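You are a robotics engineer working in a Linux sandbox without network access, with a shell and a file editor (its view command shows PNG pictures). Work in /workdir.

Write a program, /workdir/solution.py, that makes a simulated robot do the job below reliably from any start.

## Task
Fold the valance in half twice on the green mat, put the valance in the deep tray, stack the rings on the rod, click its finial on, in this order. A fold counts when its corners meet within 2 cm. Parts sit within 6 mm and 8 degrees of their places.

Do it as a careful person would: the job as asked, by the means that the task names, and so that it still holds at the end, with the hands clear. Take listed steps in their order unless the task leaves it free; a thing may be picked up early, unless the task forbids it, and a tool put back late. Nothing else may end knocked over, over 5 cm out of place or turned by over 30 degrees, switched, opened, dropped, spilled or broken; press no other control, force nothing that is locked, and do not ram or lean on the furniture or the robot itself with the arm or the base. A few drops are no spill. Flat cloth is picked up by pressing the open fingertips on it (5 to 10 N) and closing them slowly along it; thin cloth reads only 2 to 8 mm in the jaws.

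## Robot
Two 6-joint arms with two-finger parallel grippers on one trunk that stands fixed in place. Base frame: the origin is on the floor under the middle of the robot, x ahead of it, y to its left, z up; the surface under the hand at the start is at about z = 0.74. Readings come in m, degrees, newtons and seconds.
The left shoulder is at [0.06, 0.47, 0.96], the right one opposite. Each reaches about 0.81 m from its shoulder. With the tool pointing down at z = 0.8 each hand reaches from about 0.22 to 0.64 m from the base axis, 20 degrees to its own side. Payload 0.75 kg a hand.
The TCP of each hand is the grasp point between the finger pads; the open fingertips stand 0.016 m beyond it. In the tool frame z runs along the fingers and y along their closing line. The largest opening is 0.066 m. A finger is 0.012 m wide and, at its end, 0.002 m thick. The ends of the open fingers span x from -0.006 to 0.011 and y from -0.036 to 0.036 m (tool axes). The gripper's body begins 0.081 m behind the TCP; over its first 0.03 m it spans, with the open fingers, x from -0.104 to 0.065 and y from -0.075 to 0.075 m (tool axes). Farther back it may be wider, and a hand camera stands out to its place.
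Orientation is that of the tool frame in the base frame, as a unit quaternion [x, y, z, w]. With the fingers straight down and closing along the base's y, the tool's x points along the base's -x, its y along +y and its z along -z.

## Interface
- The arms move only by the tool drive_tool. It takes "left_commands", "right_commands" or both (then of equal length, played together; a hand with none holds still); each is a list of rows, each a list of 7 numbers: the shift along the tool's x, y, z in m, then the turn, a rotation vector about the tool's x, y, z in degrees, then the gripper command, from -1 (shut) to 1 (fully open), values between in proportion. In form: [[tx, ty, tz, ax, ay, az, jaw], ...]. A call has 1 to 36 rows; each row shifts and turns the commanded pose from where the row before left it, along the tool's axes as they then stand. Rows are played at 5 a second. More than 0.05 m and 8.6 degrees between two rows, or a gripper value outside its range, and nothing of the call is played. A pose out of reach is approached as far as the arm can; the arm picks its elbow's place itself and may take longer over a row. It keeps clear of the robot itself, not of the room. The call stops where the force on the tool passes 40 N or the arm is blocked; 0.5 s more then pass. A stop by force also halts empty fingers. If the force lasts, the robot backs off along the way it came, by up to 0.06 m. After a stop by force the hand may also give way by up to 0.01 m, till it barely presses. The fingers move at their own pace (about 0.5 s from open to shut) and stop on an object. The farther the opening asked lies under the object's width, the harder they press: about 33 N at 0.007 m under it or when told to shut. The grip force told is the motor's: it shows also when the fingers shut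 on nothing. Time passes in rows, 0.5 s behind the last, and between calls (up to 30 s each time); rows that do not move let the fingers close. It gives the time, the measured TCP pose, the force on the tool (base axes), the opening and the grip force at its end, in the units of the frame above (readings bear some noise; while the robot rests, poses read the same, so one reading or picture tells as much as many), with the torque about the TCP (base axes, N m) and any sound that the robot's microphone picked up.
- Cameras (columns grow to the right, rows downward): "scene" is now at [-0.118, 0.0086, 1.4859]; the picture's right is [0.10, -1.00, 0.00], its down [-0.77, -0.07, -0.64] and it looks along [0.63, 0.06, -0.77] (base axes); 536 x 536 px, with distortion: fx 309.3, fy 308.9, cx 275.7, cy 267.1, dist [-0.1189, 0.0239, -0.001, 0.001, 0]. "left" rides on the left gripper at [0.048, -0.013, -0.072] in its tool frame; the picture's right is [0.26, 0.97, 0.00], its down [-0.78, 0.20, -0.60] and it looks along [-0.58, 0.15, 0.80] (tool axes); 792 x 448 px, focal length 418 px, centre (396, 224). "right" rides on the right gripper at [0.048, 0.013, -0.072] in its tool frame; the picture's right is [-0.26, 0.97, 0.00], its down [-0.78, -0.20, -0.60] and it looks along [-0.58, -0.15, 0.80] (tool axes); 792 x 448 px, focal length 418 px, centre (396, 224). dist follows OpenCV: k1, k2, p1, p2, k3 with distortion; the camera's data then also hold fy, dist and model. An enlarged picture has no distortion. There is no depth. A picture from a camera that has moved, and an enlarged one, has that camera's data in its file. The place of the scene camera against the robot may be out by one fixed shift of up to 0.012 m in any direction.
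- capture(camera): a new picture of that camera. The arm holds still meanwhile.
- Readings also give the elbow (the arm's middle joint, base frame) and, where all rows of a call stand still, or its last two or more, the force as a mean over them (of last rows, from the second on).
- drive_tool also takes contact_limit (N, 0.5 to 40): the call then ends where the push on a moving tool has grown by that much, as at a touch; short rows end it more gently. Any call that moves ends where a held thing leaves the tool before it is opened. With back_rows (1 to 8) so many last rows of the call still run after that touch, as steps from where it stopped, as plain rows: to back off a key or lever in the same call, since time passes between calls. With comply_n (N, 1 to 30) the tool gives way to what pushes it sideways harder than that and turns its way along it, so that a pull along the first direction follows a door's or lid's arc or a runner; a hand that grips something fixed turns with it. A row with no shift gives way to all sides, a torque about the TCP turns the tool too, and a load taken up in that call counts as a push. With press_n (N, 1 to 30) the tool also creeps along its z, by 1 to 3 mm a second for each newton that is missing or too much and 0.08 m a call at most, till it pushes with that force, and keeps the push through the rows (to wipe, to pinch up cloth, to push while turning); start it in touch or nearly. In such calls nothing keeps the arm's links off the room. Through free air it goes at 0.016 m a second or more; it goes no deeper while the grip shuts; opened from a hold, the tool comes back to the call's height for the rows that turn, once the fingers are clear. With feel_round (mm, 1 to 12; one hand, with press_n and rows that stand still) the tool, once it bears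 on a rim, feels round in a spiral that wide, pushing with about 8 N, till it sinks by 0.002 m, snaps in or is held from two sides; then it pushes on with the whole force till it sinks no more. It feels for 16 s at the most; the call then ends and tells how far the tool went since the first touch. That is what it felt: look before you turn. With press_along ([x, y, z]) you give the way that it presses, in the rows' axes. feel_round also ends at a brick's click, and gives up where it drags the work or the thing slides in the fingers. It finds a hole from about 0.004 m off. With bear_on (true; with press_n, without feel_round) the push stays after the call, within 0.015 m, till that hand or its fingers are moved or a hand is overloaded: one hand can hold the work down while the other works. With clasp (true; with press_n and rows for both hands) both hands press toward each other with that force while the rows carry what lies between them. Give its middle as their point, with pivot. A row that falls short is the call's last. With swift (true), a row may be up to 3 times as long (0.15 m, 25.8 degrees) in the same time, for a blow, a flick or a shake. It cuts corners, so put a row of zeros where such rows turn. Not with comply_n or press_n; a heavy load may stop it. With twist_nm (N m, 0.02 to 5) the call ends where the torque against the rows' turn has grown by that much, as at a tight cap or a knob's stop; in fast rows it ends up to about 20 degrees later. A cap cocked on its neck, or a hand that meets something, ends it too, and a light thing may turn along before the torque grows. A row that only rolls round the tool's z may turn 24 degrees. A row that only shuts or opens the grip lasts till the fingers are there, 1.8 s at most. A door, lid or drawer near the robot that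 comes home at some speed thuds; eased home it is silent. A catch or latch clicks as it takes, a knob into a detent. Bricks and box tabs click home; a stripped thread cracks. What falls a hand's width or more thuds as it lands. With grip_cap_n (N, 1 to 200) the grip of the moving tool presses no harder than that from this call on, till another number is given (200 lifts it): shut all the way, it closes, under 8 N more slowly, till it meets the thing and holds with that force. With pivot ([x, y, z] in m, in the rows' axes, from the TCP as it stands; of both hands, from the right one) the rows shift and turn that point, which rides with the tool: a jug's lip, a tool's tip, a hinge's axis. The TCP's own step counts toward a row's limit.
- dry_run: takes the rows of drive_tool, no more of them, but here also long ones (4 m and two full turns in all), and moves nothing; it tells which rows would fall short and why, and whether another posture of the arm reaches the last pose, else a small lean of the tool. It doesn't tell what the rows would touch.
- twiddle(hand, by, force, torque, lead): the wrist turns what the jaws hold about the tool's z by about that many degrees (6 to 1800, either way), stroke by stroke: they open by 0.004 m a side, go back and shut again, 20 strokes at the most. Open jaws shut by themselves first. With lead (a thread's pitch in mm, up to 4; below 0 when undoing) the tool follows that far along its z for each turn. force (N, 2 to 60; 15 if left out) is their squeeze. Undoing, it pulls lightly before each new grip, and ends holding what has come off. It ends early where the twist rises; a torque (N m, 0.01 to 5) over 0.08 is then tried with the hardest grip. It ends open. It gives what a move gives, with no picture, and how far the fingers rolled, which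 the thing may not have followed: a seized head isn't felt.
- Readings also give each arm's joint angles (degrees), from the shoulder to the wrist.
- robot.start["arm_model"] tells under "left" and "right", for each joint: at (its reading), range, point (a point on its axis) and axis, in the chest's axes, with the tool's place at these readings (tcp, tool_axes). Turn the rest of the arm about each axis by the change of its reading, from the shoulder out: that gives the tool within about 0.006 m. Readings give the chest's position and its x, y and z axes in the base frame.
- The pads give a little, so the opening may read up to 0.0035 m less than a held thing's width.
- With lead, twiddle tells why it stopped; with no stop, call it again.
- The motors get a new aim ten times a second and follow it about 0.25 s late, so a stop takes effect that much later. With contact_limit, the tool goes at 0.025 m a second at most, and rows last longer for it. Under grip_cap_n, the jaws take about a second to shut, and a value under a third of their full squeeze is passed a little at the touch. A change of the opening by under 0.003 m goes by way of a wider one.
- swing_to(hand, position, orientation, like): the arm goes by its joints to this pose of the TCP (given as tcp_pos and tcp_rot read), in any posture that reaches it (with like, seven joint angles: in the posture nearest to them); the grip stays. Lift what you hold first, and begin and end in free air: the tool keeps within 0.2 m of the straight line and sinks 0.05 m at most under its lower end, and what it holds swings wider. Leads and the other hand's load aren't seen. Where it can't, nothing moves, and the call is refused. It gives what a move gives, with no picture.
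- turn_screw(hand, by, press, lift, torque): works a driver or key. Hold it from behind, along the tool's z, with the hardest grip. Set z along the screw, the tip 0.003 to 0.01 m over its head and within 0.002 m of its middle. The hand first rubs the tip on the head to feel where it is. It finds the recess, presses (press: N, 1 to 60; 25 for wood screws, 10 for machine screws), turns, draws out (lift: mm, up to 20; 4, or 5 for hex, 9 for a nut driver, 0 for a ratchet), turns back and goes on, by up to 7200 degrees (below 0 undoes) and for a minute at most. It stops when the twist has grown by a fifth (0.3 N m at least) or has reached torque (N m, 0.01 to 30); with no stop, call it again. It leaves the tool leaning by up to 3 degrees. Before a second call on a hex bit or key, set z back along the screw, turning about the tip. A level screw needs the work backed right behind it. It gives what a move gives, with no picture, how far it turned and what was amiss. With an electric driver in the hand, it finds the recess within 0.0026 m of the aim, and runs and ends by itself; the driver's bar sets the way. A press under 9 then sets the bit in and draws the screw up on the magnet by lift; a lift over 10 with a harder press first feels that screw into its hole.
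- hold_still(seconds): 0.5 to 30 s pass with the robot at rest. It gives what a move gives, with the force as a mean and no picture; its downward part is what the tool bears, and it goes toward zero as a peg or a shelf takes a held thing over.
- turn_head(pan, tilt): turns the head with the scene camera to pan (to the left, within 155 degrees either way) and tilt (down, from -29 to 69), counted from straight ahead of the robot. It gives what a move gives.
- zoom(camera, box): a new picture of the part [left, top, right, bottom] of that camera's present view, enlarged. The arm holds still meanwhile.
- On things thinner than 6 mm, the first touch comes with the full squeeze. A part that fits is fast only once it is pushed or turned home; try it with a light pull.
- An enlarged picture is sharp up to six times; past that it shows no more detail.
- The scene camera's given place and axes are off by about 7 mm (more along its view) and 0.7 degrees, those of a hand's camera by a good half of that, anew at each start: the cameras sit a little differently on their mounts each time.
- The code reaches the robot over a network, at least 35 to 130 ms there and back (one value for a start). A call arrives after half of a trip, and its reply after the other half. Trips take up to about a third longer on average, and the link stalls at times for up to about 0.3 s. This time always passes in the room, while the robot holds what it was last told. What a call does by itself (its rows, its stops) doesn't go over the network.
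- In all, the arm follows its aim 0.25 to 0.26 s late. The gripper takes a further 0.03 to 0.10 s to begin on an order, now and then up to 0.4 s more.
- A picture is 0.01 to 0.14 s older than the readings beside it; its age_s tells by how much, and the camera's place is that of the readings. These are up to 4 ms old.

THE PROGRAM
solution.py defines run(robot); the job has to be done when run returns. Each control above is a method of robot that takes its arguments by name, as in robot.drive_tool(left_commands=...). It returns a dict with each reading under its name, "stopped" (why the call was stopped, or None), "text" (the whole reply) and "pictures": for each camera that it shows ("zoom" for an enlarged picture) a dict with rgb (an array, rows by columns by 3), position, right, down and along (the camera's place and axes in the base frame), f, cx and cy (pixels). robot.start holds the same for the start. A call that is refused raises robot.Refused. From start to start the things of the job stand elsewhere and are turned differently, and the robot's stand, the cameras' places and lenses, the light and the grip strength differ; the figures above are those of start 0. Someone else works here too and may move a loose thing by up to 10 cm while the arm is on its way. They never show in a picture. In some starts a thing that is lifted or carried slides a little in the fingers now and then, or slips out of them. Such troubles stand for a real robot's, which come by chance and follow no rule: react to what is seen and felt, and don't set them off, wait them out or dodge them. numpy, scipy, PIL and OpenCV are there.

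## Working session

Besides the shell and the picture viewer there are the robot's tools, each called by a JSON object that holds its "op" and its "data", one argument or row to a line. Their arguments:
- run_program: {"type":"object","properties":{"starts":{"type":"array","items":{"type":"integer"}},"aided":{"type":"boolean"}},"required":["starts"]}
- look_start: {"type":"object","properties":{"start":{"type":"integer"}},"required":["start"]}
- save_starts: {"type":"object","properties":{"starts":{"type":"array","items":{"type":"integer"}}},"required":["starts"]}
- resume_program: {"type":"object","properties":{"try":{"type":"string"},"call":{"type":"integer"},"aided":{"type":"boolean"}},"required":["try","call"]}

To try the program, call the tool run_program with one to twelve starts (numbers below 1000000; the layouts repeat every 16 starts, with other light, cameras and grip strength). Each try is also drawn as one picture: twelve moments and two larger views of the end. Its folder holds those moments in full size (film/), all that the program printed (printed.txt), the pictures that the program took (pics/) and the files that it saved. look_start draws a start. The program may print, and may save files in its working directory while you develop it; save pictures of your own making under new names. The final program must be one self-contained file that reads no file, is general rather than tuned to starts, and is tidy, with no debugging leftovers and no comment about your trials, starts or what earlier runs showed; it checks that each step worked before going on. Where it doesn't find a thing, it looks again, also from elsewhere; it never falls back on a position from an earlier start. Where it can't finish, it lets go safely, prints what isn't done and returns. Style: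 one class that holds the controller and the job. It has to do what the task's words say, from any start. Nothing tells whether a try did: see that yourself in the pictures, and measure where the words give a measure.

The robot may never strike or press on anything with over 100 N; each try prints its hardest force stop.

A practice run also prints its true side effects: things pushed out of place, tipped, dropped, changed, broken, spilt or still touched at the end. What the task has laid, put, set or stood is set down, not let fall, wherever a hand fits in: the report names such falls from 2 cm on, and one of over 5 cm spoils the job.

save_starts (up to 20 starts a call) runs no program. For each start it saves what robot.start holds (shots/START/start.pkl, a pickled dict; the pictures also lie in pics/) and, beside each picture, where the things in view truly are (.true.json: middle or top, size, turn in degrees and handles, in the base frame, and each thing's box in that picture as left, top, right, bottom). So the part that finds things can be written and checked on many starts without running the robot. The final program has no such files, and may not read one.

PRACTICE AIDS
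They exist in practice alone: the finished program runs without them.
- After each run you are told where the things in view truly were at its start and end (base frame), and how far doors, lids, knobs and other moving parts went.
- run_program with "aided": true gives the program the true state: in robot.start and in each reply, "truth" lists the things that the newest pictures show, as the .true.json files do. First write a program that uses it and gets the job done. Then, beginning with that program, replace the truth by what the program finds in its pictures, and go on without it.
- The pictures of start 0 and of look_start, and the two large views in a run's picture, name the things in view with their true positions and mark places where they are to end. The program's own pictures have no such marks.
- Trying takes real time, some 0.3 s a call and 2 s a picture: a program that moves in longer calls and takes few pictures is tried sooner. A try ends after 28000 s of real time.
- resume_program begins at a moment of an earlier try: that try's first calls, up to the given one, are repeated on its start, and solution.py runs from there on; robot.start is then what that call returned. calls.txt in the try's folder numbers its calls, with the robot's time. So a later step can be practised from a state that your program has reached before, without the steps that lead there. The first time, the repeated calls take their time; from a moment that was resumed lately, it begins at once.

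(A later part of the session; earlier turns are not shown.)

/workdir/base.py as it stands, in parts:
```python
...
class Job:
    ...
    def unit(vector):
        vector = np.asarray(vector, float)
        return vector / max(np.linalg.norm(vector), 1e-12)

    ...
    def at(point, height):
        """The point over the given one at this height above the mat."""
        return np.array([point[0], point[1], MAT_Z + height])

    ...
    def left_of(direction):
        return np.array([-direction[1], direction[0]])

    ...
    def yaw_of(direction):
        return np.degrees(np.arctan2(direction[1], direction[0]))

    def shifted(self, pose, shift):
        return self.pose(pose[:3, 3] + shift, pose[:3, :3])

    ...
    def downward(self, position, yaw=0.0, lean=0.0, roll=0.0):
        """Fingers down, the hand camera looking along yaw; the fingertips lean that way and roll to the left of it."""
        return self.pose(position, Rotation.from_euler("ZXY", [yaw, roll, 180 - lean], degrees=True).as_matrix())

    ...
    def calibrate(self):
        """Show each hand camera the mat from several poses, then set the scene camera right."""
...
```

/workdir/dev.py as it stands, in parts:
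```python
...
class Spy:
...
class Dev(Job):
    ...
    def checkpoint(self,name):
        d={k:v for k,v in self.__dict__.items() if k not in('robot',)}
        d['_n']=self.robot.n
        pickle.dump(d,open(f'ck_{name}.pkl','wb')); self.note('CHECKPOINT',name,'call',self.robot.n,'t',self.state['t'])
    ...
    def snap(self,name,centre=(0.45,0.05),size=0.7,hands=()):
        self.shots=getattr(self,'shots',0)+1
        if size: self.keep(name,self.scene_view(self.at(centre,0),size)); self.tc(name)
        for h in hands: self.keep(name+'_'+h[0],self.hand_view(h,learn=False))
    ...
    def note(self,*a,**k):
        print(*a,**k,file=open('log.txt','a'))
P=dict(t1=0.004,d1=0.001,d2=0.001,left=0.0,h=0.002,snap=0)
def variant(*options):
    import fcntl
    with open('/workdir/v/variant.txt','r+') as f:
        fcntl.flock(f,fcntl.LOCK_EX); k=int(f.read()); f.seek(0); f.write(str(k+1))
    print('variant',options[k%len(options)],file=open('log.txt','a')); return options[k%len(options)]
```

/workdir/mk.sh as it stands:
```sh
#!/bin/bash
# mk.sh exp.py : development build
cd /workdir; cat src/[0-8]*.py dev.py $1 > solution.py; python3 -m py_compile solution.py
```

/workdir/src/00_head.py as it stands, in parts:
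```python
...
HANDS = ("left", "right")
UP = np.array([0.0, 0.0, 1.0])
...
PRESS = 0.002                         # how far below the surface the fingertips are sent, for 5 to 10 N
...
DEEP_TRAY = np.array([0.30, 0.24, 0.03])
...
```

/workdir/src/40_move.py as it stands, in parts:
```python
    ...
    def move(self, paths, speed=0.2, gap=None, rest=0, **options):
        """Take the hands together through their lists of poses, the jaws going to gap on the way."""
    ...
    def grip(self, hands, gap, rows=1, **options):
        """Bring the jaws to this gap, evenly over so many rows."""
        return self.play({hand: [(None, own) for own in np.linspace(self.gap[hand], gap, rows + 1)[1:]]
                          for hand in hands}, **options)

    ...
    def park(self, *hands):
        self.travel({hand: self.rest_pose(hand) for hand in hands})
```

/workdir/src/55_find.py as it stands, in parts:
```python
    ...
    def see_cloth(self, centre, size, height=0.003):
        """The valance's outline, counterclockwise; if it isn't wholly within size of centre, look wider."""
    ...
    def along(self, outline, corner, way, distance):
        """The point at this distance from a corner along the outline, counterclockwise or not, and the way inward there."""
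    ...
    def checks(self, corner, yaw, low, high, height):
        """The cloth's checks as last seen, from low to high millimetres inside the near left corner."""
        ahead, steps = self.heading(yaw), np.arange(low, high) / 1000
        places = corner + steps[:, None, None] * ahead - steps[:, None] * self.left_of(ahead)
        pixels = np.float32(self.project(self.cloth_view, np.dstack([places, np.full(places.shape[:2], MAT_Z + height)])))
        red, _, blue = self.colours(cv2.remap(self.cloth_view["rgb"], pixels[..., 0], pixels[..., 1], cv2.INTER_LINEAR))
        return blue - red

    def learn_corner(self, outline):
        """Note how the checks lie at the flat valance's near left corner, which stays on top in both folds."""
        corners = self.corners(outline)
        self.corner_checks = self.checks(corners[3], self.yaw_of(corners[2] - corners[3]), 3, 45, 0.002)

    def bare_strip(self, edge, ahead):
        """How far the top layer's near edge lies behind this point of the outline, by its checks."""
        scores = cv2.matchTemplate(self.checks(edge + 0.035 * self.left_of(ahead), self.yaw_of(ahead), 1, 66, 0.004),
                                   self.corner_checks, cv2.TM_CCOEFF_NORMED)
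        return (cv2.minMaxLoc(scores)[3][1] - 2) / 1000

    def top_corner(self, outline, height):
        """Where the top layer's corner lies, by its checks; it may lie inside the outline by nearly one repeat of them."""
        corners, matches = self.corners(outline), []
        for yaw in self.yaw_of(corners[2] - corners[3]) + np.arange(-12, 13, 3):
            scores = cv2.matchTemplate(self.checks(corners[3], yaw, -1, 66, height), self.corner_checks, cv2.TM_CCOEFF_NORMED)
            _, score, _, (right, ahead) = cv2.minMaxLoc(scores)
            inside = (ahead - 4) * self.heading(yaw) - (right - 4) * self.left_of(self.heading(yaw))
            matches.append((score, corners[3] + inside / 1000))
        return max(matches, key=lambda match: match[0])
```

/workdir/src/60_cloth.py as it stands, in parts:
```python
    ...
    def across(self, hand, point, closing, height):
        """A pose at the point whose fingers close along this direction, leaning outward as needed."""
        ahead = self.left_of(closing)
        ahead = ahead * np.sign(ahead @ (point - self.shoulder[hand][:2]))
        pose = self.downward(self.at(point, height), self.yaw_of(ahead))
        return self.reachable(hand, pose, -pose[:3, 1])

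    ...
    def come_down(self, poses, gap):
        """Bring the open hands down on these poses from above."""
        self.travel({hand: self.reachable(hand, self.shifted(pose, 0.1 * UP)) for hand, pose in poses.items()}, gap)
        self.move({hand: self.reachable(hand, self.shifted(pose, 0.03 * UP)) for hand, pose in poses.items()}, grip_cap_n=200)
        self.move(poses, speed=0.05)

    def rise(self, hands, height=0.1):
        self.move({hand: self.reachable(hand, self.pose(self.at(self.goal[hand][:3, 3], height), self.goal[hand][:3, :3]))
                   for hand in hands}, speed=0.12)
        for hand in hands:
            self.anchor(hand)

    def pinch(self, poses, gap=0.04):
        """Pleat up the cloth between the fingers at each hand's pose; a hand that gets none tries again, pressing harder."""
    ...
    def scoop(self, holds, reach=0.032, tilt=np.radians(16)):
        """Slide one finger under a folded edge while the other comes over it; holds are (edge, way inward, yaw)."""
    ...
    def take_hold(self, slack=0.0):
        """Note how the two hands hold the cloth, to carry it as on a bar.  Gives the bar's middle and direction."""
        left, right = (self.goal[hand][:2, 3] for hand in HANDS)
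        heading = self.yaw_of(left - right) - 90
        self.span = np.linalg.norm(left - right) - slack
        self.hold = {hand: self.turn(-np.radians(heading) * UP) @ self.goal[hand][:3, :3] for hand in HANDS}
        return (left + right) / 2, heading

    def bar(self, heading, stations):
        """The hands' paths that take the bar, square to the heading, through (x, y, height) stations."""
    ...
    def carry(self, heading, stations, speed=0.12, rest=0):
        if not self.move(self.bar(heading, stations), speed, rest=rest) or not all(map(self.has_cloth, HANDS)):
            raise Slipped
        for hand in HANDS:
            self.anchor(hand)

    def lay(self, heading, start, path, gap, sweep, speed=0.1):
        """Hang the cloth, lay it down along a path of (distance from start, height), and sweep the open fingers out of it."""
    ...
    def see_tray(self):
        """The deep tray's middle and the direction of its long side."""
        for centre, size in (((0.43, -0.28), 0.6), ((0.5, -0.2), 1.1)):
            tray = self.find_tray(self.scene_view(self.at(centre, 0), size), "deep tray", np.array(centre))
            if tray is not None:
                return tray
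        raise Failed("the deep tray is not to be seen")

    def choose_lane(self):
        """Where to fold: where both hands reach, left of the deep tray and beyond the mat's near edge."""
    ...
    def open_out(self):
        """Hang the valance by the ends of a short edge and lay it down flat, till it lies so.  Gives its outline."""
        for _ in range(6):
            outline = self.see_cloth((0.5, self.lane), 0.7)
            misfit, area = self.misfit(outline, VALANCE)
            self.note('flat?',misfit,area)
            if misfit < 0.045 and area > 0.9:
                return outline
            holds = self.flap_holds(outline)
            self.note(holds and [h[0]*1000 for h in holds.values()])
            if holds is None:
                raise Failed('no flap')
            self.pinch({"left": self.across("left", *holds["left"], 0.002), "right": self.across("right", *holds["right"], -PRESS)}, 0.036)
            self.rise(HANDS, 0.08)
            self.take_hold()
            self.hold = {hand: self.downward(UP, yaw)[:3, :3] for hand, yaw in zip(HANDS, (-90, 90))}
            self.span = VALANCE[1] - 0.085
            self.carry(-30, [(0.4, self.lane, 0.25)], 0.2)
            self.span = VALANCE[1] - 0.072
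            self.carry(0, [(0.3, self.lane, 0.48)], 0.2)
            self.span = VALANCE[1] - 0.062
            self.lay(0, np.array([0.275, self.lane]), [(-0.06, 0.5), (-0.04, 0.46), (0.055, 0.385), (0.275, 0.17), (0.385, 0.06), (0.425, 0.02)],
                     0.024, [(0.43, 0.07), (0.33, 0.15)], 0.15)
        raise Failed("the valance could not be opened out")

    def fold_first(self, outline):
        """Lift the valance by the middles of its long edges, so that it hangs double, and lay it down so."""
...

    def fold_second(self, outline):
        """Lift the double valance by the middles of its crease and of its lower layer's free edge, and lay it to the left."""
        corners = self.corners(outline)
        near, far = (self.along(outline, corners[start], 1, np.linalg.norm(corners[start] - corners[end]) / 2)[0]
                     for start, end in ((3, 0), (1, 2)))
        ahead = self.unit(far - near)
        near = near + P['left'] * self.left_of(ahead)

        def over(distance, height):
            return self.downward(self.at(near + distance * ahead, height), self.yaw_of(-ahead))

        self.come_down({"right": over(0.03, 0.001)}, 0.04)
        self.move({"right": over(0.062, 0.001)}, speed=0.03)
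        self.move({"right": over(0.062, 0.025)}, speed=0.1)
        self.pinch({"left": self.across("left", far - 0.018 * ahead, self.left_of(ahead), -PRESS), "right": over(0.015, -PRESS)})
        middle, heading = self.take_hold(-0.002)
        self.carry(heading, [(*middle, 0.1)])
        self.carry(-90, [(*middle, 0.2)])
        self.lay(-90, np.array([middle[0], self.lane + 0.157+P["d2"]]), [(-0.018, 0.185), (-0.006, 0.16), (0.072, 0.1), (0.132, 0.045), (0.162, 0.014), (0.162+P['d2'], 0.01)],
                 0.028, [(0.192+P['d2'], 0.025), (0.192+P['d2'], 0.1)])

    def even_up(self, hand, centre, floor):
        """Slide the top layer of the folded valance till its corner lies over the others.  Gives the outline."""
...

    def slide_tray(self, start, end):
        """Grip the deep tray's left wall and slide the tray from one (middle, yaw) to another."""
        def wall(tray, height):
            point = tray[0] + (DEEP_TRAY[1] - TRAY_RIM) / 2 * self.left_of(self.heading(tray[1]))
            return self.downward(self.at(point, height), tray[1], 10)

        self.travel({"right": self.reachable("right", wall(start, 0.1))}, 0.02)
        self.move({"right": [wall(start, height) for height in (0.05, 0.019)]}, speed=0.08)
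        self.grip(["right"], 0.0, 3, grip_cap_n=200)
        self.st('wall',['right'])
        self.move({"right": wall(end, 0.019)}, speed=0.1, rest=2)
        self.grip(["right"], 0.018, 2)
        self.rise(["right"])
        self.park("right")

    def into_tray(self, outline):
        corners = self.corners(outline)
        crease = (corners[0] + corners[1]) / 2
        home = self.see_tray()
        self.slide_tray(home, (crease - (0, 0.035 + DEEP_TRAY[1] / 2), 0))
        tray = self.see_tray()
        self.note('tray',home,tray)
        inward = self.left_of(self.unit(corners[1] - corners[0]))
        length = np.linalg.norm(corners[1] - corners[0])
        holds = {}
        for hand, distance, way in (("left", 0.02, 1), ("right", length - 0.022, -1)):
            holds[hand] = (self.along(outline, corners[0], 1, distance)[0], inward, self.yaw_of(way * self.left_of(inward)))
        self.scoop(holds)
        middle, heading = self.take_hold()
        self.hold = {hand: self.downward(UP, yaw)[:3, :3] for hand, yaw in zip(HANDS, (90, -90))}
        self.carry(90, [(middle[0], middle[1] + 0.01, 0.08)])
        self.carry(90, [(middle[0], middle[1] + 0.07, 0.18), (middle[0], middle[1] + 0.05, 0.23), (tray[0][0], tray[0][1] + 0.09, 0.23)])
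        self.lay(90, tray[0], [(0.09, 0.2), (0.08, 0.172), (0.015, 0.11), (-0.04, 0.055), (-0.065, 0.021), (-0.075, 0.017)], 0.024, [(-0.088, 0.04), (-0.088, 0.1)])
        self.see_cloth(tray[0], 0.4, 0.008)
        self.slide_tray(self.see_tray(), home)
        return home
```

{"op": "resume_program", "data": {
  "try": "053_start12",
  "call": 49,
  "aided": true
}}

```text
start 12: the program ran to its end; ended at 129 s after 29 calls; force stops 0; side effects: none; picture: runs/067_start12/film.png
truly, at the start (base frame, m): valance middle [0.434, 0.011, 0.746], its own corners [[0.379, -0.011, 0.742], [0.331, -0.235, 0.745], [0.425, 0.037, 0.754], [0.553, 0.255, 0.742]], 60% lying open; green mat top [0.612, 0.019, 0.74], turned -90.0 degrees; order tray top [0.443, -0.374, 0.745], turned -93.0 degrees; curtain ring rod middle [0.564, 0.403, 0.785], turned -23.0 degrees; curtain ring middle [0.34, 0.377, 0.75], turned -72.0 degrees; curtain ring middle [0.371, 0.544, 0.745], turned -168.0 degrees; curtain ring middle [0.493, 0.271, 0.745], turned -88.0 degrees; curtain ring middle [0.276, 0.366, 0.75], turned 33.0 degrees; curtain ring middle [0.32, 0.465, 0.745], turned 135.0 degrees; ball finial middle [0.408, 0.304, 0.76], turned -81.0 degrees; curtain ring tray middle [0.331, 0.327, 0.744], turned -81.0 degrees
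truly, at the end (base frame, m): valance middle [0.372, 0.043, 0.742], its own corners [[0.242, -0.125, 0.741], [0.254, -0.127, 0.741], [0.265, 0.224, 0.741], [0.269, 0.221, 0.744]], 51% lying open; green mat top [0.612, 0.019, 0.74], turned -90.0 degrees; order tray top [0.443, -0.374, 0.745], turned -93.0 degrees; curtain ring rod middle [0.564, 0.403, 0.785], turned -23.0 degrees; curtain ring middle [0.34, 0.377, 0.75], turned -72.0 degrees; curtain ring middle [0.371, 0.544, 0.745], turned -168.0 degrees; curtain ring middle [0.493, 0.271, 0.745], turned -88.0 degrees; curtain ring middle [0.276, 0.366, 0.75], turned 33.0 degrees; curtain ring middle [0.32, 0.465, 0.745], turned 135.0 degrees; ball finial middle [0.408, 0.304, 0.76], turned -81.0 degrees; curtain ring tray middle [0.331, 0.327, 0.744], turned -81.0 degrees; deep tray middle [0.443, -0.374, 0.755], turned -93.0 degrees; bobbin case middle [0.35, -0.62, 0.747], turned -90.0 degrees; hem guide middle [0.275, -0.664, 0.748], turned -90.0 degrees; bobbin cover middle [0.445, -0.625, 0.758], turned -90.0 degrees; wound bobbin middle [0.35, -0.69, 0.746], turned -90.0 degrees
```

```bash
cd /workdir; grep -hv '^corners\|TRUTH x' runs/067*/log.txt| cut -c1-110
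```

```text
TRUTH f1 [[256, -150, 2], [260, -137, 1], [262, 217, 1], [260, 201, 3]] top 0.755 open 0.5 gaps [14, 16, 367, 
bare 0.01 top [ -0.9 -15. ]
variant [(0.002, 0.3, 0.012, 0.02), (-0.002, 0.3, 0.012, 0.02), (0.002, 0.3, 0.012, 0.1), (0.002, 0.3, -0.012,
on #53 t=90 [('l', [282.0, 185.0, 2.0], 2.5, 12.5, 0.2)]
dragged #54 t=92 [('l', [285.0, 194.0, 3.0], -0.8, 12.5, 0.1)]
TRUTH f1b [[253, -143, 1], [259, -137, 1], [263, 217, 1], [264, 209, 4]] top 0.755 open 0.51 gaps [8, 9, 360, 
bare 0.01 top [ 4. -7.]
on #60 t=101 [('l', [288.0, 190.0, 2.0], 9.7, 12.5, 0.1)]
dragged #61 t=102 [('l', [289.0, 196.0, 2.0], 3.5, 12.5, 0.2)]
TRUTH f1c [[249, -137, 1], [257, -133, 1], [265, 222, 1], [266, 215, 4]] top 0.756 open 0.51 gaps [9, 8, 359, 
bare 0.01 top [ 3.9 -6.1]
on #67 t=112 [('l', [285.0, 195.0, 4.0], 0.2, 12.5, 0.1)]
dragged #68 t=113 [('l', [291.0, 208.0, 3.0], 0.8, 12.5, 0.0)]
TRUTH f1d [[242, -126, 1], [254, -128, 1], [267, 227, 1], [271, 225, 4]] top 0.756 open 0.51 gaps [12, 5, 354,
bare 0.01 top [ 6.  -1.2]
on #74 t=123 [('l', [292.0, 205.0, 2.0], 8.8, 12.2, 0.1)]
dragged #75 t=125 [('l', [290.0, 195.0, 2.0], 2.1, 12.2, 0.0)]
TRUTH f1e [[242, -126, 1], [254, -128, 1], [265, 223, 1], [269, 220, 4]] top 0.756 open 0.51 gaps [12, 6, 350,
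bare 0.01 top [ 5. -2.]
```

```bash
cd /workdir; cat e39.py; grep -hv '^corners' runs/059*/log.txt runs/054*/log.txt| cut -c1-170; cat src/10_geom.py | sed -n 1,55p
```

```text
def run(robot):
    V=variant(dict(dx=0.008,dy=0.014,at=0.014,y=0.0),dict(dx=0.003,dy=0.014,at=0.014,y=0.0),dict(dx=0.008,dy=0.014,at=0.02,y=0.1))
    j=Dev.restore(robot,'/workdir/runs/053_start12/ck_fold1.pkl'); self=j
    def look():
        outline=j.see_cloth((0.38,j.lane),0.5)
        corners = self.corners(outline)
        near, far = (self.along(outline, corners[start], 1, np.linalg.norm(corners[start] - corners[end]) / 2)[0] for start, end in ((3, 0), (1, 2)))
        ahead = self.unit(far - near)
        bare=j.bare_strip(near,ahead); s,top=j.top_corner(outline,0.004); j.note('near',near*1000,'bare',bare,'top',(top-corners[3])*1000)
        return near,far,ahead,bare
    j.stage='f1'; near,far,ahead,bare=look()
    def over(distance, height, left=0):
        return self.downward(self.at(near + distance * ahead+left*self.left_of(ahead), height), self.yaw_of(-ahead))
    self.come_down({"right": over(bare+V['at'], -0.001,V['y']-0.007)}, 0.04); j.st('on',['right'])
    self.move({"right": over(bare+V['at']+V['dx'], -0.001,V['y']+V['dy']-0.007)}, speed=0.02,rest=1); j.st('dragged',['right'])
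    j.rise(['right']); j.park('right')
    j.stage='f1b'; near,far,ahead,bare=look()
    j.pinch({"right": over(np.clip(bare-0.011,0,0.006), -PRESS),"left": self.across("left", far - 0.018 * ahead, self.left_of(ahead), -PRESS)})
    middle, heading = self.take_hold(-0.002)
    self.carry(heading, [(*middle, 0.08)])
    self.carry(-90, [(*middle, 0.2)])
    self.lay(-90, np.array([middle[0], self.lane + 0.157]), [(-0.018, 0.185), (-0.006, 0.16), (0.072, 0.1), (0.132, 0.045), (0.162, 0.014)],0.028, [(0.192, 0.025), (0.192, 0.1)])
    j.checkpoint('fold2'); j.stage='f2'; j.see_cloth((0.38,j.lane+0.08),0.4)
variant {'dx': 0.008, 'dy': 0.014, 'at': 0.02, 'y': 0.1}
TRUTH f1 [[256, -150, 2], [260, -137, 1], [262, 217, 1], [260, 201, 3]] top 0.755 open 0.5 gaps [14, 16, 367, 351, 354, 338]
near [251.5  33.6] bare 0.01 top [ -0.9 -15. ]
STOP #53 t=93 r n=3 at [281.7 126.7  18.9] err [ 1.3 -0.3 19.9] [11.4 -0.4 -0.1] F [-1.7, -4.2, 0.5] gap 39.8 0.0  
    TEXT ['right hand out of reach, approached as far as the arm can: row 2 (row 2: joint 2 at its end (1 is at the shoulder); short by 0.007 m and 6.0 degrees)']
on #53 t=93 [('r', [282.0, 127.0, 19.0], 0.5, 39.8, 0.0)]
STOP #54 t=94 r n=8 at [281.5 126.2  19.2] err [ -6.8 -14.8  20.2] [11.2 -0.4 -0.1] F [-0.9, -3.0, -0.8] gap 39.8 0.0  
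    TEXT ['right hand out of reach, approached as far as the arm can: row 1 (row 1: joint 2 at its end (1 is at the shoulder); short by 0.006 m and 1.0 degrees)']
dragged #54 t=94 [('r', [281.0, 126.0, 19.0], -0.8, 39.8, 0.0)]
TRUTH f1b [[256, -150, 2], [260, -137, 1], [262, 217, 1], [260, 201, 3]] top 0.755 open 0.5 gaps [14, 16, 367, 351, 354, 338]
near [251.5  33.8] bare 0.01 top [  0.1 -15. ]
pinched #63 t=115 [('r', [253.0, 37.0, 2.0], 8.1, 2.6, 8.3), ('l', [479.0, 32.0, 2.0], 3.4, 2.3, 7.9)]
CHECKPOINT fold2 call 70 t 133.8
TRUTH f2 [[263, 195, 1], [260, 187, 3], [259, 195, 4], [259, 177, 6]] top 0.767 open 0.26 gaps [9, 18, 5, 19, 8, 10]
variant {'to': 0, 'inset': 0.001, 'lean': 0}
TRUTH f1 [[256, -150, 2], [260, -137, 1], [262, 217, 1], [260, 201, 3]] top 0.755 open 0.5 gaps [14, 16, 367, 351, 354, 338]
near [251.5  37.6] bare 0.01
pinched #55 t=99 [('r', [253.0, 41.0, 2.0], 9.1, 2.6, 8.6)]
pinched #61 t=112 [('l', [477.0, 32.0, 2.0], 3.9, 2.3, 7.5)]
TRUTH lift [[254, -107, 1], [254, -90, 1], [256, 168, 1], [254, 148, 3]] top 0.836 open 0.39 gaps [17, 20, 275, 255, 258, 238]
CHECKPOINT fold2 call 71 t 130.9
TRUTH f2 [[269, 199, 1], [263, 186, 3], [258, 193, 3], [260, 174, 7]] top 0.767 open 0.26 gaps [14, 20, 13, 27, 9, 13]
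    # ------------------------------------------------------------------ geometry

    @staticmethod
    def pose(position=(0, 0, 0), axes=np.eye(3)):
        pose = np.eye(4)
        pose[:3, :3], pose[:3, 3] = axes, position
        return pose

    @staticmethod
    def turn(vector):
        return cv2.Rodrigues(np.asarray(vector, float))[0]

    @staticmethod
    def turn_of(axes):
        return Rotation.from_matrix(axes).as_rotvec()

    @staticmethod
    def unit(vector):
        vector = np.asarray(vector, float)
        return vector / max(np.linalg.norm(vector), 1e-12)

    @staticmethod
    def at(point, height):
        """The point over the given one at this height above the mat."""
        return np.array([point[0], point[1], MAT_Z + height])

    @staticmethod
    def left_of(direction):
        return np.array([-direction[1], direction[0]])

    @staticmethod
    def heading(yaw):
        return np.array([np.cos(np.radians(yaw)), np.sin(np.radians(yaw))])

    @staticmethod
    def yaw_of(direction):
        return np.degrees(np.arctan2(direction[1], direction[0]))

    def shifted(self, pose, shift):
        return self.pose(pose[:3, 3] + shift, pose[:3, :3])

    def between(self, first, second, part):
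        turn = self.turn_of(second[:3, :3] @ first[:3, :3].T)
        return self.pose(first[:3, 3] + part * (second[:3, 3] - first[:3, 3]),
                         self.turn(part * turn) @ first[:3, :3])

    def apart(self, first, second):
        """Distance and angle in degrees between two poses."""
        return (np.linalg.norm(second[:3, 3] - first[:3, 3]),
                np.degrees(np.linalg.norm(self.turn_of(first[:3, :3].T @ second[:3, :3]))))

    def downward(self, position, yaw=0.0, lean=0.0, roll=0.0):
        """Fingers down, the hand camera looking along yaw; the fingertips lean that way and roll to the left of it."""
        return self.pose(position, Rotation.from_euler("ZXY", [yaw, roll, 180 - lean], degrees=True).as_matrix())
```

```bash
cd /workdir; python3 - <<'E'
s=open('src/60_cloth.py').read()
a=s.index("    def fold_second"); b=s.index("    def slide_tray"); c=s.index("    def into_tray")
new='''    def even_up(self):
        """Slide the doubled valance's top layer to the left with a light touch, till its corners are close.  Gives the outline."""
        height, before = 0.0025, None
        for strokes_left in range(6, -1, -1):
            outline = self.see_cloth((self.near + 0.13, self.lane), 0.5)
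            corners = self.corners(outline)
            ahead = self.unit(corners[2] - corners[3])
            left = self.left_of(ahead)
            score, top = self.top_corner(outline, 0.004)
            behind, short = (top - corners[3]) @ ahead, (corners[3] - top) @ left
            self.note('top', round(score, 2), round(behind * 1000, 1), round(short * 1000, 1), height)
            if short < P['short'] + 0.002 or not strokes_left:
                return outline
            if before is not None and before[1] - short < 0.002:
                height += 0.001 if (top - before[0]) @ left > 0.003 else -0.0015
            before = top, short
            stroke = (short - P['short'] + 0.003) * self.unit(left + np.clip(0.3 - 60 * behind, -0.3, 0.5) * ahead)
            pose = self.across("left", top + 0.022 * ahead - 0.018 * left, ahead, height)
            self.come_down({"left": pose}, 0.012)
            self.move({"left": self.shifted(pose, np.r_[stroke, 0])}, speed=0.02, rest=1)
            self.rise(["left"])
            self.park("left")

    def fold_second(self, outline):
        """Lift the double valance by the middles of its crease and of its lower layer's free edge, and lay it to the left."""
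        corners = self.corners(outline)
        near, far = (self.along(outline, corners[start], 1, np.linalg.norm(corners[start] - corners[end]) / 2)[0]
                     for start, end in ((3, 0), (1, 2)))
        ahead = self.unit(far - near)
        bare = self.bare_strip(near, ahead)
        near = near + 0.004 * self.left_of(ahead) + np.clip(bare - P['in'], -0.004, 0.006) * ahead
        self.note('bare', bare)
        self.pinch({"right": self.downward(self.at(near, -0.003), self.yaw_of(-ahead)),
                    "left": self.across("left", far - 0.018 * ahead, self.left_of(ahead), -PRESS)})
        middle, heading = self.take_hold(-0.002)
        self.carry(heading, [(*middle, 0.08)])
        self.snap('lift',(middle[0],self.lane),0.5*P['snap'])
        self.carry(-90, [(*middle, 0.2)])
        self.lay(-90, np.array([middle[0], self.lane + 0.157]), [(-0.018, 0.185), (-0.006, 0.16), (0.072, 0.1), (0.132, 0.045), (0.162, 0.014)],
                 0.028, [(0.192, 0.025), (0.192, 0.1)])

'''
tray='''    def into_tray(self, outline):
        """Draw the tray up to the folded valance, drag that in over the wall by its crease, and slide the tray back."""
        corners = self.corners(outline)
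        crease = (corners[0] + corners[1]) / 2
        home = self.see_tray()
        self.slide_tray(home, (crease + (0.01, -0.035 - DEEP_TRAY[1] / 2), 0))
        (x, y), yaw = self.see_tray()
        self.note('tray',home[0]*1000,home[1],x,y,yaw)
        inward = self.left_of(self.unit(corners[1] - corners[0]))
        length = np.linalg.norm(corners[1] - corners[0])
        self.scoop({hand: (self.along(outline, corners[0], 1, distance)[0], inward, self.yaw_of(way * self.left_of(inward)))
                    for hand, distance, way in (("left", 0.025, 1), ("right", length - 0.03, -1))})
        middle, heading = self.take_hold()
        self.hold = {hand: self.downward(UP, yaw)[:3, :3] for hand, yaw in zip(HANDS, (90, -90))}
        self.carry(heading, [(*middle, 0.045)], 0.08)
        self.carry(87 + yaw, [(x + 0.008, y + side, height) for side, height in
                              ((0.12, 0.055), (0.06, 0.055), (0.0, 0.05), (-0.045, 0.035), (-0.068, 0.019))], 0.08)
        self.grip(HANDS, 0.024, 2)
        self.move(self.bar(87 + yaw, [(x + 0.008, y - 0.076, height) for height in (0.04, 0.1)]), speed=0.1)
        self.park(*HANDS)
        self.see_cloth((x, y), 0.4, 0.008)
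        self.slide_tray(self.see_tray(), home)
        return home
'''
s=s[:a]+new+s[b:c]+tray
s=s.replace("(0.385, 0.06), (0.425, 0.02)],\n                     0.024, [(0.43, 0.07), (0.33, 0.15)]","(0.385, 0.06), (0.42, 0.03)],\n                     0.024, [(0.425, 0.07), (0.33, 0.15)]")
open('src/60_cloth.py','w').write(s)
s=open('src/55_find.py').read()
s=s.replace("""self.checks(corners[3], yaw, -1, 66, height), self.corner_checks, cv2.TM_CCOEFF_NORMED)
""","""self.checks(corners[3], yaw, 0, 66, height), self.corner_checks, cv2.TM_CCOEFF_NORMED)[:19]
""").replace("(ahead - 4) * self.heading(yaw) - (right - 4)","(ahead - 3) * self.heading(yaw) - (right - 3)")
open('src/55_find.py','w').write(s)
s=open('dev.py').read()
s=s.replace("P=dict(t1=0.004,d1=0.001,d2=0.001,left=0.0,h=0.002,snap=0)","P={'t1':0.004,'d1':0.015,'snap':0,'short':0.007,'in':0.012}")
open('dev.py','w').write(s)
E
cat > e46.py <<'E'
def run(robot):
    P.update(variant({},{'in':0.010}))
    j=Dev(Spy(robot))
    try:
        j.calibrate(); j.choose_lane(); j.checkpoint('cal')
        j.stage='open'; o=j.open_out(); j.learn_corner(o); j.checkpoint('flat'); j.fold_first(o); j.checkpoint('fold1')
        j.stage='f1'; o=j.even_up(); j.checkpoint('even'); j.fold_second(o); j.checkpoint('fold2')
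        j.stage='f2'; o=j.see_cloth((0.38,j.lane+0.08),0.4)
        j.stage='in'; home=j.into_tray(o); j.checkpoint('tray')
    except (Failed,Slipped) as e: j.note('FAILED',repr(e)); j.snap('failed',hands=HANDS)
E
./mk.sh e46.py; echo -n 0 > v/variant.txt
```

```text
(no output)
```

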